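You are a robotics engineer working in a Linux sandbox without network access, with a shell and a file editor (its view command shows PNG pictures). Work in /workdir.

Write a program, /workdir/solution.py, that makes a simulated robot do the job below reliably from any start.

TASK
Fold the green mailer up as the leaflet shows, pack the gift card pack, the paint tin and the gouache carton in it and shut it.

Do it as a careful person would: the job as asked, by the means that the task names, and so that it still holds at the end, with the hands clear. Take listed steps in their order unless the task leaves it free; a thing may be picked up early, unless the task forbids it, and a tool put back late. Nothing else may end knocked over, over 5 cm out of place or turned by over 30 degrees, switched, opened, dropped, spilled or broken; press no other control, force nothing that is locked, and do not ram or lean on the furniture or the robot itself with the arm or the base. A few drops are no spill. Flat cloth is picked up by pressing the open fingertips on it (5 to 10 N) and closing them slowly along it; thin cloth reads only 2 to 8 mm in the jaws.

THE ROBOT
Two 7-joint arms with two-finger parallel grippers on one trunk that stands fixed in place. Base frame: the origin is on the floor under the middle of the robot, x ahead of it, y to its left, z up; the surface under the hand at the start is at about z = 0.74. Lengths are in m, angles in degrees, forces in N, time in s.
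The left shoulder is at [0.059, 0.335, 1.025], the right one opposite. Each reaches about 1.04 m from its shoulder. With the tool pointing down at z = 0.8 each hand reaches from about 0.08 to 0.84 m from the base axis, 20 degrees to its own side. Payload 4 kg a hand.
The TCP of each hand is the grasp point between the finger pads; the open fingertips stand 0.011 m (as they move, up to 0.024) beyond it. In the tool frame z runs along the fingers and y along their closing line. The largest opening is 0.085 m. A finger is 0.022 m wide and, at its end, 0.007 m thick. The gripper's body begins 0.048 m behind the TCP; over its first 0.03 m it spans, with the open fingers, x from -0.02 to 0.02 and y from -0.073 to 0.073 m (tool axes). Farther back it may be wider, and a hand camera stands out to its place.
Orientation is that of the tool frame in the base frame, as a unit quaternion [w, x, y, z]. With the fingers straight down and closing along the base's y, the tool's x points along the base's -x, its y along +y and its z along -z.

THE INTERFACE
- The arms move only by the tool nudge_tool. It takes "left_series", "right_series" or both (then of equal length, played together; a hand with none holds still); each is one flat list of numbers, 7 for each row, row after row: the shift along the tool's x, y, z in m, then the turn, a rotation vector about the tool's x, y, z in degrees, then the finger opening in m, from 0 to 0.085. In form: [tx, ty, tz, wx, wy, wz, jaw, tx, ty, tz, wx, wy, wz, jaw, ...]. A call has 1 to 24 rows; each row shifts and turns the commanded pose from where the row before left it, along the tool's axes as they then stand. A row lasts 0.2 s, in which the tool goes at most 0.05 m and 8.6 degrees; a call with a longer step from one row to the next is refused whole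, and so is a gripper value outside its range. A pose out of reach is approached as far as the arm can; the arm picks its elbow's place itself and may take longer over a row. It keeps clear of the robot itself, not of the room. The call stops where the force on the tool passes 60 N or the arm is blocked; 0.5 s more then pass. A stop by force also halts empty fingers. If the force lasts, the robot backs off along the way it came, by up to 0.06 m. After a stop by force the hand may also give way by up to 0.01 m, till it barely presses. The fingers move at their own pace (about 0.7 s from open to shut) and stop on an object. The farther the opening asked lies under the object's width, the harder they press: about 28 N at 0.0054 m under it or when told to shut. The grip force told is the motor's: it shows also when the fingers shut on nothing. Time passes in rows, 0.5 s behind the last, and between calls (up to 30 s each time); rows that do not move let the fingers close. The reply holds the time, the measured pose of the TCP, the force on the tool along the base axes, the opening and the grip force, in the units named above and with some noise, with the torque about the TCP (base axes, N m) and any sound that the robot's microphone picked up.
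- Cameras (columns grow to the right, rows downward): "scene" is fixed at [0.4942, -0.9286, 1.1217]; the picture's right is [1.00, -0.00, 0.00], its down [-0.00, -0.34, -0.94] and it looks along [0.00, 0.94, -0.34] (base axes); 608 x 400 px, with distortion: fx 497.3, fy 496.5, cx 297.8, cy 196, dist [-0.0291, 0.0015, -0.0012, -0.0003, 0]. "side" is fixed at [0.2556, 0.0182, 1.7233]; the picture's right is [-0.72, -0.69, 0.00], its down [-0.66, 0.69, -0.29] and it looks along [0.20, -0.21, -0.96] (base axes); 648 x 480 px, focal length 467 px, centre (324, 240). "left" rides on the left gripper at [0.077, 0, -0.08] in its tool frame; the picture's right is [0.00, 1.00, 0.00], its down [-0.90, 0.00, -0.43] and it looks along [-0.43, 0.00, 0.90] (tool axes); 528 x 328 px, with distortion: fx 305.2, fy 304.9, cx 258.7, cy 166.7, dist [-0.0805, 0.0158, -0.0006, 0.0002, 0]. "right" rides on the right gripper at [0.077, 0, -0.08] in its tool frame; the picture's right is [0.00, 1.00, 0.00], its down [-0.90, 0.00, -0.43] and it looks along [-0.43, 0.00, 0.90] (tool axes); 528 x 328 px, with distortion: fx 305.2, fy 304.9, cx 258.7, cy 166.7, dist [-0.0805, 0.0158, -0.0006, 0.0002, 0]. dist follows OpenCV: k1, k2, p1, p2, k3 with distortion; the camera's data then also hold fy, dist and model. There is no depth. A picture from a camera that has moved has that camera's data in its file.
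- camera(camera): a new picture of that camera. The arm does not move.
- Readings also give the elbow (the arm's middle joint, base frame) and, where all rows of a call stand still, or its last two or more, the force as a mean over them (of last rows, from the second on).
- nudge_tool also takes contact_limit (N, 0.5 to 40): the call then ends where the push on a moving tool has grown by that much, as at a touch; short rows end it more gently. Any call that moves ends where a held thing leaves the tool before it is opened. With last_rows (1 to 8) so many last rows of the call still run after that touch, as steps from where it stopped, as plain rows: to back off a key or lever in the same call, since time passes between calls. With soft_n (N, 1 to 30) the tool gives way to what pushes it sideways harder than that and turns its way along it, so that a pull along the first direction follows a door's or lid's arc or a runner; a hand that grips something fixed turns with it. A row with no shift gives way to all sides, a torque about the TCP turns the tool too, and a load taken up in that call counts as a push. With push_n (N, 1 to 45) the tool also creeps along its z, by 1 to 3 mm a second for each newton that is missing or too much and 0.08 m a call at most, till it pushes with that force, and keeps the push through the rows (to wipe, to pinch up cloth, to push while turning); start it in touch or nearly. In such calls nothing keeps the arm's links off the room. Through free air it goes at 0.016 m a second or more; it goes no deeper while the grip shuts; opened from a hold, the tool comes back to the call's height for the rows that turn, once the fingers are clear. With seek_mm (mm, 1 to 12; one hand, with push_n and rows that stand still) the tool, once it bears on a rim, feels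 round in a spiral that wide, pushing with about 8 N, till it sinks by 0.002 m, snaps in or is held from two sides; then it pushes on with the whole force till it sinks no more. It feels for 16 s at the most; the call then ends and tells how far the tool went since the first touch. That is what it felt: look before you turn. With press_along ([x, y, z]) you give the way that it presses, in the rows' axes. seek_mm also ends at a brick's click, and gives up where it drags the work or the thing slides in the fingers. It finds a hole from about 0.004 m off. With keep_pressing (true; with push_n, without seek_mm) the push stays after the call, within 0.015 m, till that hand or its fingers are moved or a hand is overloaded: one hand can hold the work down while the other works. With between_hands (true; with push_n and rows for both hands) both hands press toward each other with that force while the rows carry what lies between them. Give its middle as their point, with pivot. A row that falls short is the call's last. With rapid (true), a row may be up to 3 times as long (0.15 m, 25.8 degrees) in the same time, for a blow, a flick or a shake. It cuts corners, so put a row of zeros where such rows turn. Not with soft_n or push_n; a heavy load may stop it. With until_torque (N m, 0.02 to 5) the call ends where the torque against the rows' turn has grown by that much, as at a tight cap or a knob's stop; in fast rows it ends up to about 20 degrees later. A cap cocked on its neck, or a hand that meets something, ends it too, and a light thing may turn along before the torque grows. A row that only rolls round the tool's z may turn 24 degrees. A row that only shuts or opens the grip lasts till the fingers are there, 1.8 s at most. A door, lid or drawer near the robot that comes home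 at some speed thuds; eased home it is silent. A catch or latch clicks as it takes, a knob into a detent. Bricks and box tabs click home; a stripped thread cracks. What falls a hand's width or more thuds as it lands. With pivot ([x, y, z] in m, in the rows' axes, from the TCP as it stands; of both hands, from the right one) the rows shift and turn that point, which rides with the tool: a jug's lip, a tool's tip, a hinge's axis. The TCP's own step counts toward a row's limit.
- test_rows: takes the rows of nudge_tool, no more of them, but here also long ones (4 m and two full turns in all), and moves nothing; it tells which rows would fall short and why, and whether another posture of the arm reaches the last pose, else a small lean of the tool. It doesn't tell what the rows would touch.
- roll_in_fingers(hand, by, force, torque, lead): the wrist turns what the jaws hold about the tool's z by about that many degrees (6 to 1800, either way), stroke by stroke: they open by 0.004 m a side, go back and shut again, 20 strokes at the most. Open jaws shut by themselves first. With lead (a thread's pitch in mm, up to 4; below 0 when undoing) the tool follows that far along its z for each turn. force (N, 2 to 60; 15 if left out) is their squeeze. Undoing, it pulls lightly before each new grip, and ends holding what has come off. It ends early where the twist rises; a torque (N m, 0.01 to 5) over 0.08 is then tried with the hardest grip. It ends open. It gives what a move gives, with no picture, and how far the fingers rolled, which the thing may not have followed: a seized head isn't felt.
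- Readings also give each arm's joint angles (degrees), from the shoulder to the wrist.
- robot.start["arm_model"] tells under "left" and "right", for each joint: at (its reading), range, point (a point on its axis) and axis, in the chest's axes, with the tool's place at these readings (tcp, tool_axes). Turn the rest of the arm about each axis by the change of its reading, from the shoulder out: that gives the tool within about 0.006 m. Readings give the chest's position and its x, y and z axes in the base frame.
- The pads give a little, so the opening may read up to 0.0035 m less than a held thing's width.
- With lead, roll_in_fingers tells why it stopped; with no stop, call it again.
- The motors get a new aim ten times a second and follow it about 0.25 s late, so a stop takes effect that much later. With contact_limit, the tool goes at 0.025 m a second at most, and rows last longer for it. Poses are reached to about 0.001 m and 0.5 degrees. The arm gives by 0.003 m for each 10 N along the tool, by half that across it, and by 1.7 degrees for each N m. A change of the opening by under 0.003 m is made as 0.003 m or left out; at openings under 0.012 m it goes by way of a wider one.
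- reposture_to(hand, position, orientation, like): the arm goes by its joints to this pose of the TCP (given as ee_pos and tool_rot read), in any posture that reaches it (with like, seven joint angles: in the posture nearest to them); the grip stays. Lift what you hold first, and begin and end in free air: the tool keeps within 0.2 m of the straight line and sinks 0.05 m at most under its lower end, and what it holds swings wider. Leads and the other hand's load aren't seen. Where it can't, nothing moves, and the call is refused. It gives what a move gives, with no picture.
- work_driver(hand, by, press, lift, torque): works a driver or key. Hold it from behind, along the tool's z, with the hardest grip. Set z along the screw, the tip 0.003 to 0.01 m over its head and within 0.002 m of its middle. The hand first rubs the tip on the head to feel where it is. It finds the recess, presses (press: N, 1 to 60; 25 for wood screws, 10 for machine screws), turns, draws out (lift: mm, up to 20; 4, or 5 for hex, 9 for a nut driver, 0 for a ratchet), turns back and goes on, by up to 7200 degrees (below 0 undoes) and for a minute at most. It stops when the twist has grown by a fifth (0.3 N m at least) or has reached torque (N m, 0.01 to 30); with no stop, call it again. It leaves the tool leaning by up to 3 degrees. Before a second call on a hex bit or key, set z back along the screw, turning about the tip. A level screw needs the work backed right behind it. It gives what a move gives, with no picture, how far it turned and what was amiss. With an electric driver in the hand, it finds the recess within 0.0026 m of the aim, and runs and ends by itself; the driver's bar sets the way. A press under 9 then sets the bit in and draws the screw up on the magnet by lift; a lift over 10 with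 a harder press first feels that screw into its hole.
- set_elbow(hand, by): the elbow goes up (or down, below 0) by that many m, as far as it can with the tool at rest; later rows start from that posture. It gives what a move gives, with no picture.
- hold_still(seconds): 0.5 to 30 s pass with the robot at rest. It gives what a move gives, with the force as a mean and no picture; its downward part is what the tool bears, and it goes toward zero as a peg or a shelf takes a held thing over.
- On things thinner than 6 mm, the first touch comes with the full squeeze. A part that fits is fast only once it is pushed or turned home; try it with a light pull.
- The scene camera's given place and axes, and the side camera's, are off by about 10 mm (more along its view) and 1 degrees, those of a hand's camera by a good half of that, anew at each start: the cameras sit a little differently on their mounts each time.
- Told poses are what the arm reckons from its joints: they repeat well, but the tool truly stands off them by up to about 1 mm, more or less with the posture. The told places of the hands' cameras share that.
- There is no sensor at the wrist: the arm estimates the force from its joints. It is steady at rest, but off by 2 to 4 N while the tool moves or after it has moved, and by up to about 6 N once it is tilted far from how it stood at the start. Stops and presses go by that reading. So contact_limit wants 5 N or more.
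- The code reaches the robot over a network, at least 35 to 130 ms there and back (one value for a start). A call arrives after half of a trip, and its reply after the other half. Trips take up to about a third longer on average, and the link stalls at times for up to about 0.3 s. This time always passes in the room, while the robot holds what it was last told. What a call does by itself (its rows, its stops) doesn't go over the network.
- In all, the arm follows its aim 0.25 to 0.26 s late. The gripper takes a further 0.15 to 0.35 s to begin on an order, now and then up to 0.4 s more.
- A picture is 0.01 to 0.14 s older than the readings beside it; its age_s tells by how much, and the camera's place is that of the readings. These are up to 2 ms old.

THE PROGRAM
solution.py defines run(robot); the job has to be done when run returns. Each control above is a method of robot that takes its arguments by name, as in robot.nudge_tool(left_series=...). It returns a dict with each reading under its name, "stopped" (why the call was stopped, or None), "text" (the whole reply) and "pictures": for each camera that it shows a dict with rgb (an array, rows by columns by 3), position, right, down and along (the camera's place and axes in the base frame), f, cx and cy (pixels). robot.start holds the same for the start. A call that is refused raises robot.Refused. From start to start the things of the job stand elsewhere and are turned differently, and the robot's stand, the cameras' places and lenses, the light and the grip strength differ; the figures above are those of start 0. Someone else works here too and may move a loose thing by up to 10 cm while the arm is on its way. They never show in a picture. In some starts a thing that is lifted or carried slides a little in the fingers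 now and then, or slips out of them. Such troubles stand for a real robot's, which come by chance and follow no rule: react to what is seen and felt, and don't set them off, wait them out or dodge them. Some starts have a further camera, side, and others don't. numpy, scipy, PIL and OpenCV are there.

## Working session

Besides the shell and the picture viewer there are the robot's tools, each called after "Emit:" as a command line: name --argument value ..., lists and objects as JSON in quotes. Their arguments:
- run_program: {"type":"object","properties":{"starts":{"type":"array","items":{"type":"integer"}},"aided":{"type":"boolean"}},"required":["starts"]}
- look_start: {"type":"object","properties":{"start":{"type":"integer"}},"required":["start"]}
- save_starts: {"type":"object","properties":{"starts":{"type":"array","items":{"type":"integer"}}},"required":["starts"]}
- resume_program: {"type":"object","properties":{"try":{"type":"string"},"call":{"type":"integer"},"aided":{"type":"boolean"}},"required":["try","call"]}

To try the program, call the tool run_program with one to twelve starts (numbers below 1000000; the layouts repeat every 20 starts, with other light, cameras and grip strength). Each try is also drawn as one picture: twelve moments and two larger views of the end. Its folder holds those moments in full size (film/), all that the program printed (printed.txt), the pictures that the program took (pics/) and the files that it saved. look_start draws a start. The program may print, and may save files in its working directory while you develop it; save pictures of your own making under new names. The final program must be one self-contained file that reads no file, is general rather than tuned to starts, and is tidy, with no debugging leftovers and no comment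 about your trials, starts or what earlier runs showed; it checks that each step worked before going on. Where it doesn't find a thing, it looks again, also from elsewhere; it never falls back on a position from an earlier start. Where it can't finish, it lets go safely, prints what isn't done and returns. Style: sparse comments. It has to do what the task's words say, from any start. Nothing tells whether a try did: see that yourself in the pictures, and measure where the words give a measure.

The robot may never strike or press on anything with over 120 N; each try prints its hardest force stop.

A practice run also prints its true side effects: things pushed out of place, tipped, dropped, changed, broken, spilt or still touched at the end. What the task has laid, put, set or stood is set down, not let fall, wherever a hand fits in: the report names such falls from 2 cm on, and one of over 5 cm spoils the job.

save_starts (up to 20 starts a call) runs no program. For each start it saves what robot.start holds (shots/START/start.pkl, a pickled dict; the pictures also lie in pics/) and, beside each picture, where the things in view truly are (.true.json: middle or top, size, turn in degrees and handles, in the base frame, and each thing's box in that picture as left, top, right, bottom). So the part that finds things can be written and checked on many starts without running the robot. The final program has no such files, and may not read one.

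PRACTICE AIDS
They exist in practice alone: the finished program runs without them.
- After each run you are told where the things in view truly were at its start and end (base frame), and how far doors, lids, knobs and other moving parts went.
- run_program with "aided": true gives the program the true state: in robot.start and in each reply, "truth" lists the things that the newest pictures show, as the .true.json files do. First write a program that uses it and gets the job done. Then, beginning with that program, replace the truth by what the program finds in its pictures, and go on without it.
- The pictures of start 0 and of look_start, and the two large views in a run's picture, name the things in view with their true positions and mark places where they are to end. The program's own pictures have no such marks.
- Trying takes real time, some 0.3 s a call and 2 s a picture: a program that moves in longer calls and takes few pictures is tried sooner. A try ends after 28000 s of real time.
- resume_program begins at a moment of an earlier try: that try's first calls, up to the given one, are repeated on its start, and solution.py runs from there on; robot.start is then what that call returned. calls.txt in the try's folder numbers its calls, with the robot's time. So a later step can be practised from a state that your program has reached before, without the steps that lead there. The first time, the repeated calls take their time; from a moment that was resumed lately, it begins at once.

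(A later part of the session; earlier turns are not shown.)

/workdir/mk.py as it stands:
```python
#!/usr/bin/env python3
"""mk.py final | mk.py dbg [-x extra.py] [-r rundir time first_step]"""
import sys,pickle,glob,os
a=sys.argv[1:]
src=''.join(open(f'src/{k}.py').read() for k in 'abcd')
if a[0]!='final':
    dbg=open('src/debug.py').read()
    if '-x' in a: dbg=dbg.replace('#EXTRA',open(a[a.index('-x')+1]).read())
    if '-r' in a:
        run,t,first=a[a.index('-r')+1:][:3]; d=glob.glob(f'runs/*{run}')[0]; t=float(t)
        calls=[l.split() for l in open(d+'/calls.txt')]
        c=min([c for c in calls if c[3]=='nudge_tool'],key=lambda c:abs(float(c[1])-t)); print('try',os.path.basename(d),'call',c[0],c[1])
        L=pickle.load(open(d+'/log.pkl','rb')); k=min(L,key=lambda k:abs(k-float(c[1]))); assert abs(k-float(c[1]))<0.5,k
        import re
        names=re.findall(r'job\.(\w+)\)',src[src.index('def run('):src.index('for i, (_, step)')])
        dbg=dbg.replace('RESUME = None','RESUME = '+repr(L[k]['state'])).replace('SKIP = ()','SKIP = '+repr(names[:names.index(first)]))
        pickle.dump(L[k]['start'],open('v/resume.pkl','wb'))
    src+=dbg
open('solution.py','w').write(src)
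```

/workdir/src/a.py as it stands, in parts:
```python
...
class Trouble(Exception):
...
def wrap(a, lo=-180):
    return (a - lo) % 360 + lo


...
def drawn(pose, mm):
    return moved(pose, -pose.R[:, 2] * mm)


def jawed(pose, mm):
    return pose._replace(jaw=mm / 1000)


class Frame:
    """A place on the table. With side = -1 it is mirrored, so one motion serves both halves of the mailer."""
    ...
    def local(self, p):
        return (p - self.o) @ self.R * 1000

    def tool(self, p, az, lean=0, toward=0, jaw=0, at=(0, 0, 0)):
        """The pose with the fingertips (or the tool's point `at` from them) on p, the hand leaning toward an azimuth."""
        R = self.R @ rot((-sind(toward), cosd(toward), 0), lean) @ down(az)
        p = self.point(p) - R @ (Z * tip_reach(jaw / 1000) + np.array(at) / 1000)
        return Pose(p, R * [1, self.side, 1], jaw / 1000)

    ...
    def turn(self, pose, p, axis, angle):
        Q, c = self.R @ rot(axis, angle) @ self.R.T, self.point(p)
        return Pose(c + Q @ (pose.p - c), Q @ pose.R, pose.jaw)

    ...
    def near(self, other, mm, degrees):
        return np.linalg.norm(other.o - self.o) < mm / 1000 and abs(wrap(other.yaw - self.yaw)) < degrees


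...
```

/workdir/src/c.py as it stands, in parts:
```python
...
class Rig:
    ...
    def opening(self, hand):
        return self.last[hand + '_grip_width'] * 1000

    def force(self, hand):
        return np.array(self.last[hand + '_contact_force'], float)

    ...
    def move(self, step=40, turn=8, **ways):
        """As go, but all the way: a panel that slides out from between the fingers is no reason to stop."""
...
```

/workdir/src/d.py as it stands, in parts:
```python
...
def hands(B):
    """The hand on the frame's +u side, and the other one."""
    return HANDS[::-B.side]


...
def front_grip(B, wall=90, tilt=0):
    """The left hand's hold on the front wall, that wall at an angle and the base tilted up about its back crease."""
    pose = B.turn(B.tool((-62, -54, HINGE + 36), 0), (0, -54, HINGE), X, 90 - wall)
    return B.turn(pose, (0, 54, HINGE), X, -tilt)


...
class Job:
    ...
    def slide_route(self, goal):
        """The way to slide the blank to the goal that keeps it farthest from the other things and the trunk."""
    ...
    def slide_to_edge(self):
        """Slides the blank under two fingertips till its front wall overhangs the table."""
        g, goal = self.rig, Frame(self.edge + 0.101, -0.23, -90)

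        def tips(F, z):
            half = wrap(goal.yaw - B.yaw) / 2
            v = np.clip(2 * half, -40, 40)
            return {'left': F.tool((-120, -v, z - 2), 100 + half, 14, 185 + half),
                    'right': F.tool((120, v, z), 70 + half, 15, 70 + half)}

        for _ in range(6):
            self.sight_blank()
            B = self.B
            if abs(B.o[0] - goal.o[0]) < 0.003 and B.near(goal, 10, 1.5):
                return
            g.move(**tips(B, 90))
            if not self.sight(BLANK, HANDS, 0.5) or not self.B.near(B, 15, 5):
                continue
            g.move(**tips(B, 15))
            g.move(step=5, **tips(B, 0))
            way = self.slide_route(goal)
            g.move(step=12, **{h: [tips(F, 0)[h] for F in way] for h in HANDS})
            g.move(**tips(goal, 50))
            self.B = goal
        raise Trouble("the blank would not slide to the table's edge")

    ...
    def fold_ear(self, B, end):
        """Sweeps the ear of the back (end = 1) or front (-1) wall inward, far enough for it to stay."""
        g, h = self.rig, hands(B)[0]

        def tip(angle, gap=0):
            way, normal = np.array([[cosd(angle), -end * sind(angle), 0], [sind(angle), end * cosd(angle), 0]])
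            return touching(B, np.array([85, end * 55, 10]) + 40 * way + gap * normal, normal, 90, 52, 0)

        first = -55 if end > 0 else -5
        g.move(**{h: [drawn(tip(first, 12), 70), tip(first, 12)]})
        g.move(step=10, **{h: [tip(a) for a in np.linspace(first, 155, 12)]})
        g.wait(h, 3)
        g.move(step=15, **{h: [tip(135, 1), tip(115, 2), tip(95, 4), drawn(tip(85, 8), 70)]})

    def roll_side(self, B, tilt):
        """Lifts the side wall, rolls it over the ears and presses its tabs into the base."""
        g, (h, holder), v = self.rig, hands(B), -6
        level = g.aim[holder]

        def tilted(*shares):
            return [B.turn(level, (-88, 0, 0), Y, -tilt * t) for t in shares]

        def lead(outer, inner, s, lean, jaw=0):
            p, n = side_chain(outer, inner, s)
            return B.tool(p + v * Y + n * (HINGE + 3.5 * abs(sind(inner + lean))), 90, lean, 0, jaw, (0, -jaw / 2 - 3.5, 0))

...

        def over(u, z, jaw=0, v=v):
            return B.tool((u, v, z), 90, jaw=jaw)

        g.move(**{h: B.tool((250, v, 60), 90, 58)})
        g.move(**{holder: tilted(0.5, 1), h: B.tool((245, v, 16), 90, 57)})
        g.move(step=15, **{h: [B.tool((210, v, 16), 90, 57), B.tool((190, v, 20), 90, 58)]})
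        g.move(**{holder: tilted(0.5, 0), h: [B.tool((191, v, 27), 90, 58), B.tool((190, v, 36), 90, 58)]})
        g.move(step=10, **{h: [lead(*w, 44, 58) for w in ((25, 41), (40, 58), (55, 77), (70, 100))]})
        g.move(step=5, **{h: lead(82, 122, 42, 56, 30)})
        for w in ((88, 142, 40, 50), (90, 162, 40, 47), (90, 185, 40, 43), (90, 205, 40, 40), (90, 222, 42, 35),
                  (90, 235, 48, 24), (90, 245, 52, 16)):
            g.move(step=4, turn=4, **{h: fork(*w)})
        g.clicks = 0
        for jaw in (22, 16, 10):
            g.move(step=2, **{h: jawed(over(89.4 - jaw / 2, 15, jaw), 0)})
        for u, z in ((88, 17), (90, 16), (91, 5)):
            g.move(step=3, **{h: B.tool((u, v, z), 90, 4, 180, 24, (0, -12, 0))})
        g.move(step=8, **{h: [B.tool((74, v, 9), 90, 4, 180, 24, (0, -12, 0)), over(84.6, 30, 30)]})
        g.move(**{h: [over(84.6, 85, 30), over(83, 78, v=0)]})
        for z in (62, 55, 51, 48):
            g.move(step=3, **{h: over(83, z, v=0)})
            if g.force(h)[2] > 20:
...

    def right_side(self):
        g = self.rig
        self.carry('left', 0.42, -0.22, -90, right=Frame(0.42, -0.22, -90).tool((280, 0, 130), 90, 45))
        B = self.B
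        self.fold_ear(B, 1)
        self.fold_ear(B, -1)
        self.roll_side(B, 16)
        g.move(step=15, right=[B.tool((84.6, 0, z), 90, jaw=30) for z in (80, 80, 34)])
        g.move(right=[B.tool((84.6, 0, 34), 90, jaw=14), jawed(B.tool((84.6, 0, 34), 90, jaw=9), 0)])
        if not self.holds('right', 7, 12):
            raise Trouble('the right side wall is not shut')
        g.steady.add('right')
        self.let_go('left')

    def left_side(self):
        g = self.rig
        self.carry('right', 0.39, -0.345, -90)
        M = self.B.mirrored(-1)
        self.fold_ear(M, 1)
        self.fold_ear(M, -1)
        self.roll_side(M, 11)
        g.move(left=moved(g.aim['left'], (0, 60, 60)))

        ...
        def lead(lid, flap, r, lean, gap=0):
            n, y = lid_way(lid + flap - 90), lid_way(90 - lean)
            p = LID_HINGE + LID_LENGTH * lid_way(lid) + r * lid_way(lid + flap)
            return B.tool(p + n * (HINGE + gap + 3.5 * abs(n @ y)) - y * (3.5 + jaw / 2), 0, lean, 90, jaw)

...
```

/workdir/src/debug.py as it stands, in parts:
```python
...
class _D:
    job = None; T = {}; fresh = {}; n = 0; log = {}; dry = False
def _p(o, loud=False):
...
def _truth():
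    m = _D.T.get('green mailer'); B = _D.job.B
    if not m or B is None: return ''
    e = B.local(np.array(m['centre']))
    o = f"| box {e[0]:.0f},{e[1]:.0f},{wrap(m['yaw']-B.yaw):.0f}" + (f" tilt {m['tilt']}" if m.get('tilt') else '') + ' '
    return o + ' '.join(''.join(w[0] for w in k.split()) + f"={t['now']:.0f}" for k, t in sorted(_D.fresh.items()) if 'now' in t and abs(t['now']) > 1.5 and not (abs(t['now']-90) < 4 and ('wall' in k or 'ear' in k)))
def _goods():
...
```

```bash
cd /workdir; python3 - <<'E'
s=open('src/debug.py').read()
s=s.replace("and not (abs(t['now']-90) < 4 and ('wall' in k or 'ear' in k))","and not (abs(t['now']-90) < _D.tol and ('wall' in k or 'ear' in k))").replace("dry = False","dry = False; tol = 4")
open('src/debug.py','w').write(s)
E
mkdir -p x; cat > x/lock1.py <<'E'
_D.tol=1
def _rs(self):
    g,B,h,v=self.rig,self.B,'right',-6
    def at(z,w,lean=0): return B.tool((89.4,v,z),90,lean,0,w,(0,w/2,0))
    g.move(step=2,**{h:jawed(at(15,24),0)})
    for z in (12,8,8,8,8):
        w=g.opening(h)
        g.move(step=3,**{h:[at(z+3,w+4)]*2+[at(z,w+4)]})
        g.move(step=2,**{h:[jawed(at(z,w-3),0)]*3})
        if g.opening(h)<12: break
    raise Trouble('x')
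Job.right_side=_rs
Job.withdraw=lambda s:None
E
./mk.py dbg -x x/lock1.py -r 047_start3 169.1 right_side; python3 -c "
exec(open('src/a.py').read())
B=Frame(0,0,0); p=B.tool((89.4,0,15),90,0,0,24,(0,12,0)); print(B.local(p.p))"
```

```text
try 047_start3 call 86 169.1
[7.74000000e+01 7.34788079e-16 3.91538275e+01]
```

Emit:
resume_program --try "047_start3" --call 86 --aided true

```text
start 3: the program ran to its end; ended at 174 s after 3 calls; force stops 0; side effects: mailer front is still touched; mailer right side is still touched; mailer right inner is still touched; picture: runs/048_start3/film.png
truly, at the start (base frame, m): green mailer middle [0.411, -0.177, 0.741], turned -102.0 degrees; gift card pack middle [0.469, 0.169, 0.752], turned -89.0 degrees; green mailer inside top [0.415, -0.178, 0.743], turned -102.0 degrees; paint tin middle [0.379, 0.165, 0.752], turned -84.0 degrees; gouache carton middle [0.552, 0.173, 0.753], turned -85.0 degrees; goods tray middle [0.464, 0.169, 0.745], turned -87.0 degrees; green mailer back wall middle [0.494, -0.195, 0.741], turned to -0.0 degrees (shut 90.0, open 0.0); green mailer left inner wall middle [0.45, 0.008, 0.741], turned to 0.0 degrees (shut 90.0, open 0.0); green mailer left outer wall middle [0.436, -0.06, 0.741], turned to -0.0 degrees (shut 90.0, open 0.0); green mailer left back ear middle [0.516, -0.089, 0.741], turned to 0.0 degrees (shut 90.0, open 0.0); green mailer front wall middle [0.327, -0.159, 0.741], turned to 0.0 degrees (shut 90.0, open 0.0); green mailer left wall top middle [0.443, -0.026, 0.741], turned to 0.0 degrees (shut 90.0, open 0.0); green mailer left front ear middle [0.351, -0.053, 0.741], turned to -0.0 degrees (shut 90.0, open 0.0); green mailer right outer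 wall middle [0.385, -0.295, 0.741], turned to -0.0 degrees (shut 90.0, open 0.0); green mailer right back ear middle [0.47, -0.301, 0.741], turned to 0.0 degrees (shut 90.0, open 0.0); green mailer lid middle [0.576, -0.213, 0.741], turned to -0.0 degrees (shut 90.0, open 0.0)
truly, at the end (base frame, m): green mailer middle [0.421, -0.217, 0.742], turned -90.0 degrees; gift card pack middle [0.469, 0.169, 0.752], turned -89.0 degrees; green mailer inside top [0.425, -0.217, 0.743], turned -90.0 degrees; paint tin middle [0.379, 0.165, 0.752], turned -84.0 degrees; gouache carton middle [0.552, 0.173, 0.753], turned -85.0 degrees; green mailer right inner wall middle [0.421, -0.299, 0.776], turned to 110.2 degrees (shut 90.0, open 0.0); green mailer right outer wall middle [0.421, -0.306, 0.773], turned to 90.3 degrees (shut 90.0, open 0.0); green mailer right front ear middle [0.39, -0.303, 0.772], turned to 89.8 degrees (shut 90.0, open 0.0); green mailer right wall top middle [0.421, -0.302, 0.806], turned to 70.0 degrees (shut 90.0, open 0.0); green mailer right back ear middle [0.453, -0.302, 0.773], turned to 89.8 degrees (shut 90.0, open 0.0); green mailer left front ear middle [0.366, -0.109, 0.772], turned to 0.1 degrees (shut 90.0, open 0.0); green mailer front wall middle [0.366, -0.218, 0.773], turned to 89.7 degrees (shut 90.0, open 0.0); green mailer left outer wall middle [0.42, -0.097, 0.742], turned to 0.5 degrees (shut 90.0, open 0.0); green mailer back wall middle [0.477, -0.217, 0.773], turned to 85.9 degrees (shut 90.0, open 0.0); green mailer right lid wing middle [0.508, -0.318, 0.848], turned to 0.6 degrees (shut 90.0, open 0.0); green mailer left wall top middle [0.42, -0.063, 0.743], turned to 1.2 degrees (shut 90.0, open 0.0)
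truly, parts that move: green mailer back wall turns from 90 (shut) to 0 (open) degrees: -0 at the start, -0 to 161.4 on the way, 85.9 at the end; green mailer left inner wall turns from 90 (shut) to 0 (open) degrees: 0 at the start, 0 to 0.7 on the way, 0.7 at the end; green mailer left outer wall turns from 90 (shut) to 0 (open) degrees: -0 at the start, -0 to 2.8 on the way, 0.5 at the end; green mailer left back ear turns from 90 (shut) to 0 (open) degrees: 0 at the start, -74.7 to 0.3 on the way, -40.6 at the end; green mailer front wall turns from 90 (shut) to 0 (open) degrees: 0 at the start, 0 to 104.4 on the way, 89.7 at the end; green mailer left wall top turns from 90 (shut) to 0 (open) degrees: 0 at the start, 0 to 2.6 on the way, 1.2 at the end; green mailer left front ear turns from 90 (shut) to 0 (open) degrees: -0 at the start, -0 to 0.1 on the way, 0.1 at the end; green mailer right outer wall turns from 90 (shut) to 0 (open) degrees: -0 at the start, -0 to 90.4 on the way, 90.3 at the end
Stopped, as x. Not done: roll the right side; roll the left side; fold the lid's wings and flap; pack the goods; shut the lid
END | box -2,1,0 bw=86 riw=110 rwt=69 pain [-385 -41 12] 6 0 gift [-389 49 12] 1 0 goua [-393 132 13] 5 0
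```

```bash
cd /workdir; cat > tr.sh <<'E'
#!/bin/bash
d=$(ls -d runs/*${1} | tail -1); echo $d; cut -c1-${2:-220} $d/trace.txt
E
chmod +x tr.sh; ./tr.sh
```

```text
runs/048_start3
[1] t=170.6 | l w=2.8 | r [78 -5 16] F=[3 -1 7] w=22.8 | box 0,0,0 bw=86 riw=74 row=89
[2] t=172.0 | l w=2.8 | r [76 -6 12] w=27.2 | box 0,0,0 bw=86 riw=66 rwt=95
[3] t=173.6 | l F=[-5 2 2] w=2.8 | r [82 -5 13] w=10.4 | box -2,1,0 bw=86 riw=110 rwt=69
END | box -2,1,0 bw=86 riw=110 rwt=69 pain [-385 -41 12] 6 0 gift [-389 49 12] 1 0 goua [-393 132 13] 5 0
```

```bash
cd /workdir; cat > x/lock1.py <<'E'
_D.tol=1
def _rs(self):
    g,B,h,v=self.rig,self.B,'right',-6
    def at(z,w,lean=0): return B.tool((89.4,v,z),90,lean,0,w,(0,w/2,0))
    for z in (12,10,10,10,10):
        w=g.opening(h)
        g.move(step=3,**{h:[at(z,w+3)]*2})
        g.move(step=2,**{h:[jawed(at(z,w-6),0)]*3})
        if g.opening(h)<12: break
    for z in (12,8,4,0,-3):
        g.move(step=2,**{h:jawed(at(z,9.4),0)})
        if g.clicks: break
    g.move(**{h:[at(10,9.4)._replace(jaw=0.02)]*3})
    raise Trouble('x')
Job.right_side=_rs
Job.withdraw=lambda s:None
E
./mk.py dbg -x x/lock1.py -r 047_start3 169.1 right_side
```

```text
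try 047_start3 call 86 169.1
```

Emit:
resume_program --try "047_start3" --call 86 --aided false

```text
start 3: the program ran to its end; ended at 181 s after 9 calls; force stops 0; side effects: mailer front is still touched; picture: runs/049_start3/film.png
truly, at the start (base frame, m): green mailer middle [0.411, -0.177, 0.741], turned -102.0 degrees; gift card pack middle [0.469, 0.169, 0.752], turned -89.0 degrees; green mailer inside top [0.415, -0.178, 0.743], turned -102.0 degrees; paint tin middle [0.379, 0.165, 0.752], turned -84.0 degrees; gouache carton middle [0.552, 0.173, 0.753], turned -85.0 degrees; goods tray middle [0.464, 0.169, 0.745], turned -87.0 degrees; green mailer back wall middle [0.494, -0.195, 0.741], turned to -0.0 degrees (shut 90.0, open 0.0); green mailer left inner wall middle [0.45, 0.008, 0.741], turned to 0.0 degrees (shut 90.0, open 0.0); green mailer left outer wall middle [0.436, -0.06, 0.741], turned to -0.0 degrees (shut 90.0, open 0.0); green mailer left back ear middle [0.516, -0.089, 0.741], turned to 0.0 degrees (shut 90.0, open 0.0); green mailer front wall middle [0.327, -0.159, 0.741], turned to 0.0 degrees (shut 90.0, open 0.0); green mailer left wall top middle [0.443, -0.026, 0.741], turned to 0.0 degrees (shut 90.0, open 0.0); green mailer left front ear middle [0.351, -0.053, 0.741], turned to -0.0 degrees (shut 90.0, open 0.0); green mailer right outer wall middle [0.385, -0.295, 0.741], turned to -0.0 degrees (shut 90.0, open 0.0); green mailer right back ear middle [0.47, -0.301, 0.741], turned to 0.0 degrees (shut 90.0, open 0.0); green mailer lid middle [0.576, -0.213, 0.741], turned to -0.0 degrees (shut 90.0, open 0.0)
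truly, at the end (base frame, m): green mailer middle [0.42, -0.22, 0.742], turned -90.0 degrees; green mailer inside top [0.424, -0.22, 0.743], turned -90.0 degrees; paint tin middle [0.379, 0.165, 0.752], turned -84.0 degrees; gouache carton middle [0.552, 0.173, 0.753], turned -85.0 degrees; green mailer right inner wall middle [0.42, -0.302, 0.775], turned to 99.1 degrees (shut 90.0, open 0.0); green mailer right outer wall middle [0.42, -0.309, 0.774], turned to 89.6 degrees (shut 90.0, open 0.0); green mailer right wall top middle [0.42, -0.305, 0.805], turned to 80.1 degrees (shut 90.0, open 0.0); green mailer right back ear middle [0.451, -0.305, 0.773], turned to 89.5 degrees (shut 90.0, open 0.0); green mailer left front ear middle [0.366, -0.111, 0.772], turned to 0.1 degrees (shut 90.0, open 0.0); green mailer front wall middle [0.366, -0.22, 0.773], turned to 89.6 degrees (shut 90.0, open 0.0); green mailer left outer wall middle [0.42, -0.1, 0.742], turned to 0.5 degrees (shut 90.0, open 0.0); green mailer back wall middle [0.475, -0.22, 0.773], turned to 87.8 degrees (shut 90.0, open 0.0); green mailer right lid wing middle [0.504, -0.321, 0.849], turned to 0.6 degrees (shut 90.0, open 0.0); green mailer left wall top middle [0.42, -0.065, 0.743], turned to 1.1 degrees (shut 90.0, open 0.0); green mailer left back ear middle [0.491, -0.117, 0.771], turned to -40.6 degrees (shut 90.0, open 0.0); green mailer lid middle [0.504, -0.22, 0.849], turned to -29.8 degrees (shut 90.0, open 0.0)
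truly, parts that move: green mailer back wall turns from 90 (shut) to 0 (open) degrees: -0 at the start, -0 to 87.8 on the way, 87.8 at the end; green mailer left inner wall turns from 90 (shut) to 0 (open) degrees: 0 at the start, 0 to 0 on the way, 0 at the end; green mailer left outer wall turns from 90 (shut) to 0 (open) degrees: -0 at the start, -0 to 0.6 on the way, 0.5 at the end; green mailer left back ear turns from 90 (shut) to 0 (open) degrees: 0 at the start, -40.6 to 0 on the way, -40.6 at the end; green mailer front wall turns from 90 (shut) to 0 (open) degrees: 0 at the start, 0 to 89.8 on the way, 89.6 at the end; green mailer left wall top turns from 90 (shut) to 0 (open) degrees: 0 at the start, 0 to 1.2 on the way, 1.1 at the end; green mailer left front ear turns from 90 (shut) to 0 (open) degrees: -0 at the start, -0 to 0.1 on the way, 0.1 at the end; green mailer right outer wall turns from 90 (shut) to 0 (open) degrees: -0 at the start, -0 to 90.3 on the way, 89.6 at the end
Stopped, as x. Not done: roll the right side; roll the left side; fold the lid's wings and flap; pack the goods; shut the lid
END
```

```bash
cd /workdir; ./tr.sh
```

```text
runs/049_start3
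[1] t=170.5 | l w=2.8 | r [72 -5 12] w=35.6 
[2] t=172.1 | l w=2.8 | r [77 -5 12] w=22.4 
[3] t=173.6 | l w=2.8 | r [77 -6 9] w=26.0 
[4] t=175.1 | l w=2.8 | r [83 -5 10] w=9.2 
[5] t=176.3 | l w=3.2 | r [85 -6 11] w=9.2 
[6] t=177.5 | l w=3.2 | r [85 -6 10] w=9.2 
[7] t=178.7 | l w=2.8 | r [85 -6 10] e=[0 0 6] F=[0 -4 14] w=9.2 
 NOTE 8 ['heard: click, click']
[8] t=179.8 | l F=[-3 5 2] w=3.2 | r [85 -5 8] e=[0 1 8] F=[-1 -3 18] w=9.2 
[9] t=181.0 | l w=2.8 | r [85 -6 10] w=19.6 
END 
```

```bash
cd /workdir; python3 - <<'E'
s=open('src/d.py').read()
a=s.index("        g.clicks = 0\n"); b=s.index("    def right_side(self):")
s=s[:a]+'''        self.lock_side(B, v)

    def lock_side(self, B, v):
        """Works the inner wall up to the outer one, drags its tabs down into their slots and presses the top flat."""
        g, h = self.rig, hands(B)[0]

        def astride(z, jaw):
            return B.tool((89.4, v, z), 90, jaw=jaw, at=(0, jaw / 2, 0))

        g.clicks = 0
        for z in (12, 10, 9, 9, 8, 8, 7, 7):
            width = g.opening(h)
            g.move(step=3, **{h: [astride(z, width + 3)] * 2})
            g.move(step=2, **{h: [jawed(astride(z, max(width - 6, 9.4)), 0)] * 3})
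            for z in (4, 0, -3, -6, -9):
                if g.opening(h) < 12 and g.clicks < 2:
                    g.move(step=2, **{h: jawed(astride(z, 9.4), 0)})
            if g.clicks >= 2:
                break
        else:
            raise Trouble("a side wall's tabs did not click home")
        g.move(**{h: [B.tool((84.6, v, 12), 90, jaw=26)] * 3 + [B.tool((84.6, v, 85), 90, jaw=26), B.tool((83, 0, 78), 90)]})
        for z in (62, 55, 51, 48):
            g.move(step=3, **{h: B.tool((83, 0, z), 90)})
            if g.force(h)[2] > 20:
                break
        g.move(**{h: B.tool((83, 0, 80), 90)})

'''+s[b:]
a=s.index("    def roll_side(self, B, tilt):"); b=s.index("        def lead(outer, inner, s, lean")
s=s[:a]+'''    def roll_side(self, B, lifted):
        """Gets under the side wall while the other hand holds the mailer `lifted`, and rolls it over the ears."""
        g, (h, holder), v = self.rig, hands(B), -6
        level = g.aim[holder]

'''+s[b:]
a=s.index("        def over(u, z, jaw=0, v=v):"); b=s.index("        g.move(step=10, **{h: [lead(*w, 44, 58)")
s=s[:a]+'''        g.move(**{h: B.tool((250, v, 60), 90, 52)})
        g.move(step=15, **{holder: lifted, h: B.tool((240, v, 9), 90, 50)})
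        g.move(step=10, **{h: [B.tool((206, v, 9), 90, 50), B.tool((198, v, 21), 90, 57)]})
        g.move(step=10, **{holder: level, h: B.tool((190, v, 36), 90, 58)})
'''+s[b:]
s=s.replace("self.roll_side(B, 16)","self.roll_side(B, B.turn(front_grip(B, 75), (-219, 0, 0), Y, -8))")
s=s.replace("self.roll_side(M, 11)","self.roll_side(M, M.turn(g.aim['right'], (-88, 0, 0), Y, -11))")
s=s.replace('''        first = -55 if end > 0 else -5
        g.move(**{h: [drawn(tip(first, 12), 70), tip(first, 12)]})
        g.move(step=10, **{h: [tip(a) for a in np.linspace(first, 155, 12)]})''','''        first, behind = (-45, B.tool((98, 114, 10), 90, 52)) if end > 0 else (-5, tip(-5, 15))
        g.move(**{h: [drawn(behind, 70), behind]})
        g.move(step=10, **{h: [tip(a) for a in np.linspace(first, 155, 12)]})''')
s=s.replace("if abs(B.o[0] - goal.o[0]) < 0.003 and B.near(goal, 10, 1.5):","if 1000 * abs(B.o[0] - goal.o[0]) + abs(wrap(B.yaw - goal.yaw)) < 5 and B.near(goal, 20, 3):")
s=s.replace("way = self.slide_route(goal)","way = self.slide_route(Frame(*(goal.o + 0.1 * (goal.o - B.o))[:2], goal.yaw + 0.1 * wrap(goal.yaw - B.yaw)))")
s=s.replace("g.move(**tips(goal, 50))","g.move(**tips(way[-1], 50))")
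open('src/d.py','w').write(s)
E
./mk.py dbg -r 047_start14 139.1 right_side; python3 dev/dry2.py 14 2>&1 | cut -c1-200
```

```text
try 047_start14 call 84 139.1
== layout 14 0.313
DRY 1 survey 500 g.move(**{h: [upright(x, y, z, az)] * 3 for h, (x, y, az) in {'right q7': 169.06}
DRY 64 lock_side 707 g.move(step=3, **{h: [astride(z, width + 3)] * 2}) {'hands 19-13': 0.011}
DRY 114 swing_panel 764 g.move(**{hand: [moved(drawn(fork(0, 70), 100), Z * 25), dra {'right q6': 110.421}
227 calls 437 s
The mailer is folded, packed and shut.
```

Emit:
resume_program --try "047_start14" --call 84 --aided true

```text
start 14: the program ran to its end; ended at 425 s after 136 calls; force stops 0; side effects: none; picture: runs/050_start14/film.png
truly, at the start (base frame, m): green mailer middle [0.484, -0.192, 0.741], turned -160.0 degrees; gift card pack middle [0.507, 0.187, 0.752], turned -87.0 degrees; green mailer inside top [0.485, -0.195, 0.743], turned -160.0 degrees; paint tin middle [0.417, 0.179, 0.752], turned -82.0 degrees; gouache carton middle [0.589, 0.195, 0.753], turned -83.0 degrees; green mailer front wall middle [0.455, -0.111, 0.741], turned to 0.0 degrees (shut 90.0, open 0.0); goods tray middle [0.502, 0.187, 0.745], turned -85.0 degrees; green mailer right front ear middle [0.353, -0.149, 0.741], turned to -0.0 degrees (shut 90.0, open 0.0); green mailer right outer wall middle [0.371, -0.232, 0.741], turned to -0.0 degrees (shut 90.0, open 0.0); green mailer right wall top middle [0.338, -0.244, 0.741], turned to -0.0 degrees (shut 90.0, open 0.0); green mailer left front ear middle [0.558, -0.076, 0.741], turned to -0.0 degrees (shut 90.0, open 0.0); green mailer back wall middle [0.513, -0.272, 0.741], turned to -0.0 degrees (shut 90.0,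 open 0.0); green mailer left outer wall middle [0.597, -0.151, 0.741], turned to -0.0 degrees (shut 90.0, open 0.0); green mailer right back ear middle [0.41, -0.307, 0.741], turned to 0.0 degrees (shut 90.0, open 0.0); green mailer right inner wall middle [0.306, -0.255, 0.741], turned to -0.0 degrees (shut 90.0, open 0.0); green mailer left wall top middle [0.63, -0.139, 0.741], turned to 0.0 degrees (shut 90.0, open 0.0)
truly, at the end (base frame, m): green mailer middle [0.44, -0.22, 0.741], turned -90.0 degrees; gift card pack middle [0.507, 0.187, 0.752], turned -87.0 degrees; green mailer inside top [0.444, -0.22, 0.743], turned -90.0 degrees; paint tin middle [0.417, 0.179, 0.752], turned -82.0 degrees; gouache carton middle [0.589, 0.195, 0.753], turned -83.0 degrees; green mailer left lid wing middle [0.501, -0.146, 0.862], turned to 96.3 degrees (shut 90.0, open 0.0); green mailer right wall top middle [0.44, -0.305, 0.804], turned to 92.6 degrees (shut 90.0, open 0.0); green mailer right front ear middle [0.41, -0.305, 0.772], turned to 89.5 degrees (shut 90.0, open 0.0); green mailer left wall top middle [0.44, -0.135, 0.804], turned to 92.1 degrees (shut 90.0, open 0.0); green mailer right lid wing middle [0.501, -0.295, 0.862], turned to 96.4 degrees (shut 90.0, open 0.0); green mailer right inner wall middle [0.44, -0.301, 0.773], turned to 86.8 degrees (shut 90.0, open 0.0); green mailer right outer wall middle [0.44, -0.309, 0.773], turned to 89.6 degrees (shut 90.0, open 0.0); green mailer front wall middle [0.386, -0.22, 0.773], turned to 90.0 degrees (shut 90.0, open 0.0); green mailer left back ear middle [0.47, -0.135, 0.772], turned to 89.5 degrees (shut 90.0, open 0.0); green mailer left outer wall middle [0.44, -0.132, 0.773], turned to 89.6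 degrees (shut 90.0, open 0.0); green mailer left inner wall middle [0.44, -0.139, 0.773], turned to 87.2 degrees (shut 90.0, open 0.0)
truly, parts that move: green mailer front wall turns from 90 (shut) to 0 (open) degrees: 0 at the start, 0 to 105.3 on the way, 90 at the end; green mailer right front ear turns from 90 (shut) to 0 (open) degrees: -0 at the start, -0 to 157.8 on the way, 89.5 at the end; green mailer right outer wall turns from 90 (shut) to 0 (open) degrees: -0 at the start, -0 to 90.4 on the way, 89.6 at the end; green mailer right wall top turns from 90 (shut) to 0 (open) degrees: -0 at the start, -0 to 98.4 on the way, 92.6 at the end; green mailer left front ear turns from 90 (shut) to 0 (open) degrees: -0 at the start, -0 to 155.6 on the way, 89.5 at the end; green mailer back wall turns from 90 (shut) to 0 (open) degrees: -0 at the start, -0 to 162 on the way, 90 at the end; green mailer left outer wall turns from 90 (shut) to 0 (open) degrees: -0 at the start, -0 to 90.5 on the way, 89.6 at the end; green mailer right back ear turns from 90 (shut) to 0 (open) degrees: 0 at the start, -76.7 to 153.3 on the way, 89.5 at the end
Stopped, as a move fell short: stopped in row 2 (left hand): the arm was blocked; the commanded pose is now the measured one. Not done: fold the lid's wings and flap; pack the goods; shut the lid
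END | box 0,0,0 llw=96 rlw=96 pain [-399 -23 12] 8 0 gift [-407 67 12] 3 0 goua [-415 149 13] 7 0
```

```bash
cd /workdir; ./tr.sh "" 190
```

```text
runs/050_start14
[1] t=143.3 carry:610 | l [55 3 41] e=[1 0 4] w=3.2 | r [29 348 129] w=0.0 | box 6,70,85 lbe=-42 l=-31
[2] t=145.2 fold_ear:666 | l e=[0 -1 4] w=2.9 | r [97 114 10] w=0.0 | box 0,0,0 lbe=-42 rbe=-42
[4] t=151.4 fold_ear:667 | l e=[-1 0 4] w=3.2 | r [53 28 11] w=0.0 | box -1,1,1 bw=85 rbe=153
[5] t=154.4 fold_ear:668 | l e=[0 0 4] w=3.2 | r [53 29 11] w=0.0 | box -1,1,1 bw=84 rbe=153
[6] t=156.8 fold_ear:669 | l e=[-1 0 4] w=2.9 | r [156 17 53] w=0.0 | box -1,1,1 bw=84
[7] t=158.4 fold_ear:666 | l e=[0 0 4] F=[-1 -1 5] w=2.9 | r [122 -84 10] w=0.0 | box -1,1,0 bw=84 lbe=-42
[8] t=162.9 fold_ear:667 | l e=[-1 0 4] F=[-2 -1 5] w=2.9 | r [53 -27 11] w=0.0 | box -1,0,0 bw=84 lbe=-42 rfe=158
[9] t=165.9 fold_ear:668 | l e=[-1 0 4] F=[-2 -1 6] w=3.2 | r [53 -27 10] w=0.0 | box -1,0,0 bw=84 lbe=-42 rfe=157
[10] t=168.3 fold_ear:669 | l e=[-1 0 4] w=2.9 | r [157 -15 54] w=0.0 | box -1,0,0 bw=84
[11] t=169.5 roll_side:686 | l e=[-1 0 4] w=2.9 | r [250 -5 61] w=0.0 | box -1,0,0 bw=84 lbe=-42
[12] t=170.9 roll_side:687 | l [-70 -64 60] w=2.9 | r [239 -4 9] w=0.0 | box -2,0,0 tilt 10 bw=84 fw=69 lbe=-42 liw=2 low=2 lwt=3
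[13] t=172.7 roll_side:688 | l w=2.9 | r [197 -5 22] w=0.0 | box -2,0,0 tilt 10 bw=84 fw=69 liw=2 low=2 lwt=3
[14] t=173.9 roll_side:689 | l [-61 -54 41] e=[0 0 4] w=2.9 | r [189 -5 37] w=0.0 | box 0,1,0 bw=85 lbe=-41 riw=7 row=21 rwt=8
[15] t=177.3 roll_side:690 | l e=[0 0 4] w=2.9 | r [106 -6 110] w=0.0 | box 0,0,0 bw=85 riw=6 row=77 rwt=7
[16] t=179.1 roll_side:691 | l e=[0 0 4] w=2.9 | r [85 -6 93] w=30.1 | box 0,0,0 bw=85 riw=9 rwt=10
[17] t=181.0 roll_side:694 | l e=[-1 0 4] w=2.9 | r [74 -5 76] w=57.6 | box -1,0,0 bw=85 riw=14 rwt=30
[18] t=182.4 roll_side:694 | l e=[-1 0 4] w=2.9 | r [68 -6 67] w=54.7 | box -1,0,0 bw=85 riw=13 rwt=52
[19] t=183.8 roll_side:694 | l e=[0 0 4] w=2.9 | r [66 -6 57] w=52.0 | box -1,0,0 bw=85 riw=12 rwt=74
[20] t=185.0 roll_side:694 | l e=[0 0 4] w=2.9 | r [67 -5 49] w=45.6 | box 0,0,0 bw=85 riw=11
[21] t=186.1 roll_side:694 | l e=[0 0 3] w=2.9 | r [70 -5 40] w=38.7 | box 0,0,0 bw=85 riw=28 rwt=96
[22] t=187.3 roll_side:694 | l e=[0 0 3] w=2.9 | r [71 -5 29] e=[0 1 3] w=36.5 | box 0,0,0 bw=86 riw=42 rwt=98
[23] t=188.5 roll_side:694 | l e=[0 0 3] w=2.9 | r [73 -5 21] e=[0 1 3] w=31.2 | box 0,0,0 bw=86 riw=53 rwt=98
[24] t=189.9 lock_side:707 | l e=[0 0 3] w=2.9 | r [72 -5 14] w=34.7 | box 0,0,0 bw=86 riw=54 rwt=98
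[25] t=191.5 lock_side:708 | l e=[-1 -1 3] w=2.9 | r [77 -5 14] w=24.8 | box -1,0,0 bw=86 riw=70
[26] t=192.9 lock_side:707 | l e=[-1 -1 3] w=2.9 | r [75 -6 12] w=28.5 | box -1,0,0 bw=86 riw=64 rwt=96
[27] t=194.5 lock_side:708 | l e=[0 -1 3] w=2.9 | r [80 -5 12] w=19.5 | box 0,0,0 bw=86 rwt=79
[28] t=196.0 lock_side:707 | l e=[0 -1 3] w=2.9 | r [78 -5 10] w=23.2 | box 0,0,0 bw=86 riw=80 rwt=86
[29] t=197.6 lock_side:708 | l e=[-1 -1 3] w=2.9 | r [84 -5 11] F=[5 -1 3] w=9.1 | box -1,0,0 bw=86 riw=109 rwt=72
[30] t=198.8 lock_side:711 | l e=[-1 -1 3] w=2.9 | r [84 -5 11] e=[-1 1 7] F=[1 -4 15] w=9.1 | box -1,0,0 bw=86 riw=108 rwt=72
[31] t=200.0 lock_side:711 | l e=[-1 -1 3] w=2.9 | r [84 -5 10] e=[-1 1 10] F=[1 -5 21] w=9.1 | box -1,0,0 bw=86 riw=102 rwt=79
 NOTE 32 ['heard: click, click']
[32] t=200.9 lock_side:711 | l e=[-1 -1 3] w=2.9 | r [84 -5 9] e=[-1 1 12] F=[2 -6 25] w=9.1 | box -1,0,0 riw=99 rwt=81
[33] t=203.2 lock_side:716 | l e=[0 -1 3] w=2.9 | r [83 1 79] w=0.0 | box -0,-1,0 l=-31 riw=98 rwt=81
[34] t=205.0 lock_side:718 | l e=[0 -1 3] w=2.9 | r [82 1 66] e=[-1 1 4] F=[1 -2 8] w=0.0 | box -0,-1,0 l=-31 riw=98 rwt=81
[35] t=206.2 lock_side:718 | l e=[0 -1 3] w=2.9 | r [82 1 65] e=[-1 1 10] F=[1 -5 20] w=0.0 | box -0,-1,0 l=-31
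[36] t=207.2 lock_side:718 | l e=[0 -1 3] w=2.9 | r [82 1 65] e=[-2 1 14] F=[1 -6 29] w=0.0 | box -0,-1,0 l=-31 riw=86 rwt=94
[37] t=207.9 lock_side:721 | l e=[0 -1 3] w=2.9 | r [82 0 81] w=0.0 | box -0,-1,0 l=-31 riw=86
[38] t=209.7 right_side:730 | l e=[0 -1 3] w=2.9 | r [84 1 35] w=30.1 | box -0,-1,0 riw=86
[39] t=211.3 right_side:731 | l e=[0 -1 3] w=2.9 | r [84 1 35] w=9.6 | box -0,-1,0 
[40] t=212.7 let_go:604 | l [-62 -55 39] w=24.0 | r w=9.6 | box -1,-1,0 
[41] t=213.7 let_go:605 | l [-63 -55 109] w=24.0 | r w=9.6 | box -1,-1,0 l=-31
[42] t=215.8 carry:610 | r [209 -29 35] w=9.6 | box 124,-31,0 l=-31
[43] t=220.6 fold_ear:666 | l [-99 113 10] w=0.0 | r w=9.6 | box -1,-1,0 lbe=-41
[45] t=226.8 fold_ear:667 | l [-54 27 12] w=0.0 | r w=9.6 | box -1,0,0 lbe=157
[46] t=229.7 fold_ear:668 | l [-54 27 12] w=0.0 | r w=9.6 | box -1,1,0 lbe=156
[47] t=232.1 fold_ear:669 | l [-158 15 55] w=0.0 | r w=9.6 | box -1,0,0 
[48] t=233.7 fold_ear:666 | l [-122 -86 12] w=0.0 | r w=9.6 | box -1,0,0 
[49] t=238.3 fold_ear:667 | l [-54 -27 12] w=0.0 | r w=9.6 | box -1,0,0 lfe=155
[50] t=241.3 fold_ear:668 | l [-55 -27 12] w=0.0 | r w=9.6 | box -1,-1,0 lfe=156
[51] t=243.7 fold_ear:669 | l [-157 -17 56] e=[-1 0 3] w=0.0 | r w=9.6 | box -2,0,0 
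[52] t=245.6 roll_side:686 | l [-250 -6 63] e=[0 0 3] F=[0 -1 -5] w=0.0 | r F=[1 -1 5] w=9.6 | box -2,0,0 l=-31
[53] t=247.7 roll_side:687 | l [-241 -7 12] e=[-1 -1 3] w=0.0 | r [91 2 35] w=9.6 | box 0,0,0 tilt 11 l=-31
[54] t=249.5 roll_side:688 | l [-198 -7 24] e=[0 0 3] w=0.0 | r w=9.6 | box 0,0,0 tilt 11 
[55] t=250.5 roll_side:689 | l [-191 -7 39] e=[-1 -1 3] F=[-1 0 -5] w=0.0 | r [84 2 35] w=9.6 | box -2,1,0 tilt 2 liw=7 low=18 lwt=8
[56] t=253.8 roll_side:690 | l [-108 -6 112] e=[-1 0 4] F=[-3 -1 -5] w=0.0 | r w=9.6 | box -1,0,0 tilt 1 liw=6 low=76 lwt=7
[57] t=255.8 roll_side:691 | l [-85 -6 95] e=[-1 0 3] w=30.1 | r F=[2 -3 5] w=9.6 | box -1,0,0 liw=9 lwt=10
[58] t=257.8 roll_side:694 | l [-75 -6 78] e=[-1 0 4] w=57.6 | r w=9.6 | box -1,0,0 liw=14 lwt=30
[59] t=259.6 roll_side:694 | l [-68 -6 70] e=[0 0 4] w=54.7 | r w=9.6 | box -1,0,0 liw=11 lwt=52
[60] t=261.0 roll_side:694 | l [-67 -6 60] e=[0 0 4] w=52.0 | r w=9.6 | box -1,0,0 liw=11 lwt=72
[61] t=262.2 roll_side:694 | l [-68 -6 51] e=[-1 0 4] w=45.6 | r w=9.6 | box -1,0,0 liw=11
 NOTE 62 ['stopped in row 3 (left hand): the held thing left the tool; the commanded pose is now the measured one']
[62] t=264.0 roll_side:694 | l [-71 -6 44] e=[-1 0 5] w=40.3 | r w=9.6 | box -1,0,0 liw=20 lwt=99
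[63] t=265.4 roll_side:694 | l [-69 -5 40] w=40.0 | r [85 1 35] w=9.6 | box 1,-0,0 liw=24 lwt=100
[64] t=266.7 roll_side:694 | l [-71 -5 29] w=36.8 | r F=[3 -2 8] w=9.6 | box 1,-0,0 liw=40 lwt=100
 NOTE 65 ['stopped in row 3 (left hand): the held thing left the tool; the commanded pose is now the measured one']
[65] t=268.5 roll_side:694 | l [-76 -6 20] w=29.1 | r w=9.6 | box 1,-1,0 liw=56 lwt=99
[66] t=269.3 roll_side:694 | l [-74 -6 18] w=32.0 | r [85 0 35] w=9.6 | box -0,-1,0 liw=54 lwt=99
[67] t=271.4 lock_side:707 | l [-72 -5 12] w=35.2 | r F=[0 -3 7] w=9.6 | box -0,-1,0 liw=54 lwt=98
[68] t=273.0 lock_side:708 | l [-77 -5 13] w=22.7 | r w=9.6 | box 2,-1,0 liw=79
[69] t=274.4 lock_side:707 | l [-77 -6 10] w=26.4 | r w=9.6 | box 1,-1,0 liw=72
[70] t=276.0 lock_side:708 | l [-83 -5 11] F=[-5 -2 3] w=9.1 | r e=[3 1 1] F=[4 -1 6] w=9.6 | box 2,-0,0 liw=109 lwt=71
[71] t=277.4 lock_side:711 | l [-83 -5 11] e=[2 1 7] F=[-2 -2 9] w=9.1 | r e=[3 1 1] w=9.6 | box 2,-0,0 liw=109 lwt=71
[72] t=278.6 lock_side:711 | l [-83 -5 11] e=[2 1 11] F=[-2 -2 13] w=9.1 | r F=[4 -1 6] w=9.6 | box 2,-0,0 liw=109 lwt=71
[73] t=279.6 lock_side:711 | l [-83 -5 11] e=[2 1 14] F=[-3 -3 17] w=9.1 | r w=9.6 | box 2,-0,0 liw=109 lwt=72
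[74] t=280.6 lock_side:711 | l [-83 -5 11] e=[2 1 17] F=[-5 -4 21] w=9.1 | r F=[4 0 6] w=9.6 | box 2,-0,0 liw=108 lwt=73
[75] t=281.5 lock_side:711 | l [-83 -5 10] e=[2 1 19] F=[-7 -5 25] w=9.1 | r w=9.6 | box 2,-0,0 liw=101 lwt=80
 NOTE 76 ['heard: click, click']
[76] t=283.7 lock_side:707 | l [-84 -5 9] w=12.5 | r w=9.6 | box 1,-1,0 liw=99 lwt=80
[77] t=284.9 lock_side:708 | l [-85 -6 9] w=9.1 | r F=[0 -1 5] w=9.6 | box 1,-1,0 liw=100 lwt=80
[78] t=287.2 lock_side:716 | l [-84 1 78] w=0.0 | r F=[0 -1 8] w=9.6 | box -0,-1,0 liw=99 lwt=81
[79] t=289.0 lock_side:718 | l [-83 1 66] e=[0 1 4] F=[-2 -3 6] w=0.0 | r F=[1 -2 6] w=9.6 | box -0,-1,0 liw=99 lwt=81
[80] t=290.1 lock_side:718 | l [-82 1 65] e=[1 1 10] F=[-5 -4 15] w=0.0 | r F=[1 -1 6] w=9.6 | box -0,-1,0 liw=95 lwt=86
[81] t=291.3 lock_side:718 | l [-82 1 65] e=[1 1 14] F=[-7 -6 19] w=0.0 | r F=[1 -1 5] w=9.6 | box -0,-1,0 
[82] t=292.3 lock_side:718 | l [-82 1 65] e=[1 1 17] F=[-9 -6 23] w=0.0 | r F=[1 -1 5] w=9.6 | box -0,-1,0 
[83] t=293.1 lock_side:721 | l [-83 1 80] w=0.0 | r F=[0 -2 7] w=9.6 | box -0,-1,0 
[84] t=295.0 left_side:744 | l [-143 0 139] w=0.0 | r w=9.6 | box -0,-1,0 l=-31
[85] t=298.4 carry:610 | l [-233 0 139] w=0.0 | r [-50 31 34] w=9.6 | box -135,29,0 l=-31
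[86] t=301.3 pinch_front:754 | l [-61 -53 110] w=30.1 | r F=[0 -2 5] w=9.6 | box 1,-0,0 
[87] t=303.9 pinch_front:755 | l [-62 -53 37] w=30.1 | r w=9.6 | box 1,-0,0 
[88] t=305.7 pinch_front:756 | l [-62 -54 36] w=3.2 | r w=9.6 | box 0,0,0 
[89] t=307.8 let_go:604 | l w=2.9 | r [85 1 34] w=23.7 | box 0,1,0 
[90] t=308.8 let_go:605 | l w=2.9 | r [85 0 104] w=23.7 | box 0,1,0 
[91] t=312.8 swing_panel:764 | l w=2.9 | r [127 110 173] w=70.1 | box 0,1,0 
[92] t=315.4 swing_panel:765 | l w=2.9 | r [105 83 119] w=14.4 | box 0,1,0 l=-30
[93] t=316.5 swing_panel:766 | l w=2.9 | r [106 83 119] w=7.2 | box 0,1,0 l=-28
[94] t=320.7 swing_panel:767 | l w=3.2 | r [60 64 129] w=7.7 | box -1,1,1 l=-29 rlw=122
[95] t=323.3 swing_panel:768 | l w=2.9 | r [90 60 131] w=7.2 | box 0,1,0 l=-30 rlw=62
[96] t=325.5 swing_panel:769 | l w=2.9 | r [101 71 200] w=20.3 | box 0,1,0 rlw=62
[97] t=326.9 crease_wing:796 | l w=2.9 | r [151 71 201] w=38.4 | box 0,1,0 l=-30 rlw=62
[98] t=331.2 crease_wing:797 | l w=2.9 | r [129 73 114] w=38.4 | box 0,1,0 rlw=62
[99] t=334.4 crease_wing:798 | l w=3.2 | r [65 67 117] w=38.4 | box -1,1,1 l=-27 rlw=116
[100] t=335.9 crease_wing:799 | l w=3.2 | r [49 73 113] e=[3 1 -1] w=20.3 | box -2,2,1 l=-28 rlw=147
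[101] t=337.1 crease_wing:800 | l w=3.2 | r [48 77 111] w=8.3 | box -1,1,1 l=-29 rlw=169
[102] t=340.1 crease_wing:801 | l w=3.2 | r [49 77 111] w=8.3 | box -1,1,1 l=-29 rlw=170
[103] t=342.3 crease_wing:802 | l w=2.9 | r [137 68 116] w=36.0 | box 0,0,0 rlw=96
[104] t=345.9 crease_wing:803 | l w=2.9 | r [161 30 171] w=39.2 | box 0,0,0 rlw=96
[105] t=347.3 let_go:604 | l [-62 -54 37] w=24.0 | box 0,0,0 l=-30 rlw=96
[106] t=348.4 let_go:605 | l [-62 -54 107] w=24.0 | box 0,0,0 l=-30 rlw=96
[107] t=351.8 lid_parts:813 | l [-201 -20 150] w=0.0 | box 0,0,0 rlw=96
[108] t=355.4 pinch_front:754 | r [64 -53 110] w=30.1 | box 0,0,0 l=-30 rlw=96
[109] t=357.1 pinch_front:755 | r [64 -53 36] w=30.1 | box 0,0,0 l=-30 rlw=96
[110] t=358.7 pinch_front:756 | r [64 -53 37] w=2.9 | box 0,1,0 l=-30 rlw=96
[111] t=360.9 carry:610 | l [-310 -20 150] w=0.0 | r [-36 -53 37] w=2.9 | box -100,1,0 l=-30 rlw=96
[112] t=364.7 swing_panel:764 | l [-127 110 174] w=70.1 | r w=2.9 | box 0,1,0 rlw=96
[113] t=367.3 swing_panel:765 | l [-106 83 119] w=14.4 | r w=2.9 | box 0,1,0 l=-30
[114] t=368.4 swing_panel:766 | l [-106 83 119] w=6.7 | r w=2.9 | box 0,1,0 l=-29
[115] t=372.6 swing_panel:767 | l [-60 63 129] w=6.7 | r w=3.2 | box 1,2,-1 llw=122 l=-29 rlw=96
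[116] t=375.2 swing_panel:768 | l [-90 60 131] w=6.7 | r w=2.9 | box 0,1,0 llw=63 l=-30
[117] t=377.5 swing_panel:769 | l [-100 71 200] w=19.5 | r w=2.9 | box 0,1,0 llw=62 l=-30 rlw=96
[118] t=379.5 carry:610 | r [175 -33 37] e=[3 1 0] w=2.9 | box 111,20,0 l=-30 rlw=96
[119] t=384.8 swing_panel:764 | l [-69 141 232] w=70.1 | r w=2.9 | box 0,1,0 llw=62 rlw=96
[120] t=387.3 swing_panel:765 | l [-21 120 192] w=14.4 | r w=2.9 | box 0,1,0 llw=62 l=-30 rlw=96
[121] t=388.5 swing_panel:766 | l [-21 120 192] w=6.7 | r w=2.9 | box 0,0,0 llw=62 l=-28 rlw=96
[122] t=394.1 swing_panel:767 | l [-22 64 165] w=6.7 | r e=[3 1 0] w=2.9 | box 0,0,0 llw=62 l=-22 rlw=96 tf=101
[123] t=396.7 swing_panel:768 | l [-22 85 193] w=6.1 | r w=2.9 | box 0,1,0 llw=62 l=-26 rlw=96 tf=50
[124] t=398.9 swing_panel:769 | l [-74 62 234] w=20.0 | r w=2.9 | box 0,1,0 llw=62 rlw=96 tf=50
[125] t=402.5 crease_wing:796 | l [-152 71 200] w=38.1 | r w=2.9 | box 0,0,0 llw=62 l=-26 rlw=96
 NOTE 126 ['the left upper arm leant on something, up to 41 N']
[126] t=406.2 crease_wing:797 | l [-128 74 113] w=38.1 | r w=2.9 | box 0,1,0 llw=62 rlw=96
[127] t=409.4 crease_wing:798 | l [-65 68 117] e=[-3 2 0] w=38.1 | r e=[3 1 0] w=3.2 | box 1,1,-1 llw=117 l=-24 tf=50
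[128] t=411.0 crease_wing:799 | l [-49 73 114] e=[-3 2 0] w=22.4 | r e=[3 1 0] w=3.2 | box 2,2,-1 llw=145 l=-30 tf=50
[129] t=412.7 crease_wing:800 | l [-49 78 111] e=[-3 2 0] w=9.1 | r w=3.2 | box 1,1,0 llw=168 l=-30 tf=50
[130] t=415.6 crease_wing:801 | l [-49 78 111] e=[-3 2 0] w=9.1 | r w=3.2 | box 1,1,0 llw=168 l=-30 tf=50
 NOTE 131 ['the left upper arm leant on something, up to 10 N']
[131] t=418.0 crease_wing:802 | l [-135 67 116] w=36.0 | r e=[3 1 0] w=2.9 | box 1,1,0 llw=96 rlw=96
 NOTE 132 ['the left upper arm leant on something, up to 17 N', 'stopped in row 2 (left hand): the arm was blocked; the commanded pose is now the measured one']
[132] t=419.0 crease_wing:803 | l [-137 67 118] e=[12 41 -64] w=38.7 | r e=[3 1 0] w=2.9 | box 0,1,0 llw=96 rlw=96
[133] t=420.6 withdraw:945 | l [-140 68 118] w=54.7 | box 0,1,0 llw=96 rlw=96
 NOTE 134 ['the left upper arm leant on something, up to 66 N', 'hardest press of base, trunk or arm so far: 64 N', 'stopped in row 4 (left hand): the arm was blocked (upper arm on something
[134] t=421.8 withdraw:946 | l [-141 55 124] e=[71 -27 -26] w=54.7 | box 0,0,0 llw=96 rlw=96
 NOTE 135 ['the left upper arm leant on something, up to 11 N', 'hardest press of base, trunk or arm so far: 64 N']
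[135] t=422.9 withdraw:945 | r [64 -53 39] w=18.9 | box 0,0,0 llw=96 rlw=96
 NOTE 136 ['the left upper arm leant on something, up to 10 N', 'hardest press of base, trunk or arm so far: 64 N']
[136] t=424.7 withdraw:946 | r [64 -53 118] w=18.9 | box 0,0,0 llw=96 rlw=96
END | box 0,0,0 llw=96 rlw=96 pain [-399 -23 12] 8 0 gift [-407 67 12] 3 0 goua [-415 149 13] 7 0
```

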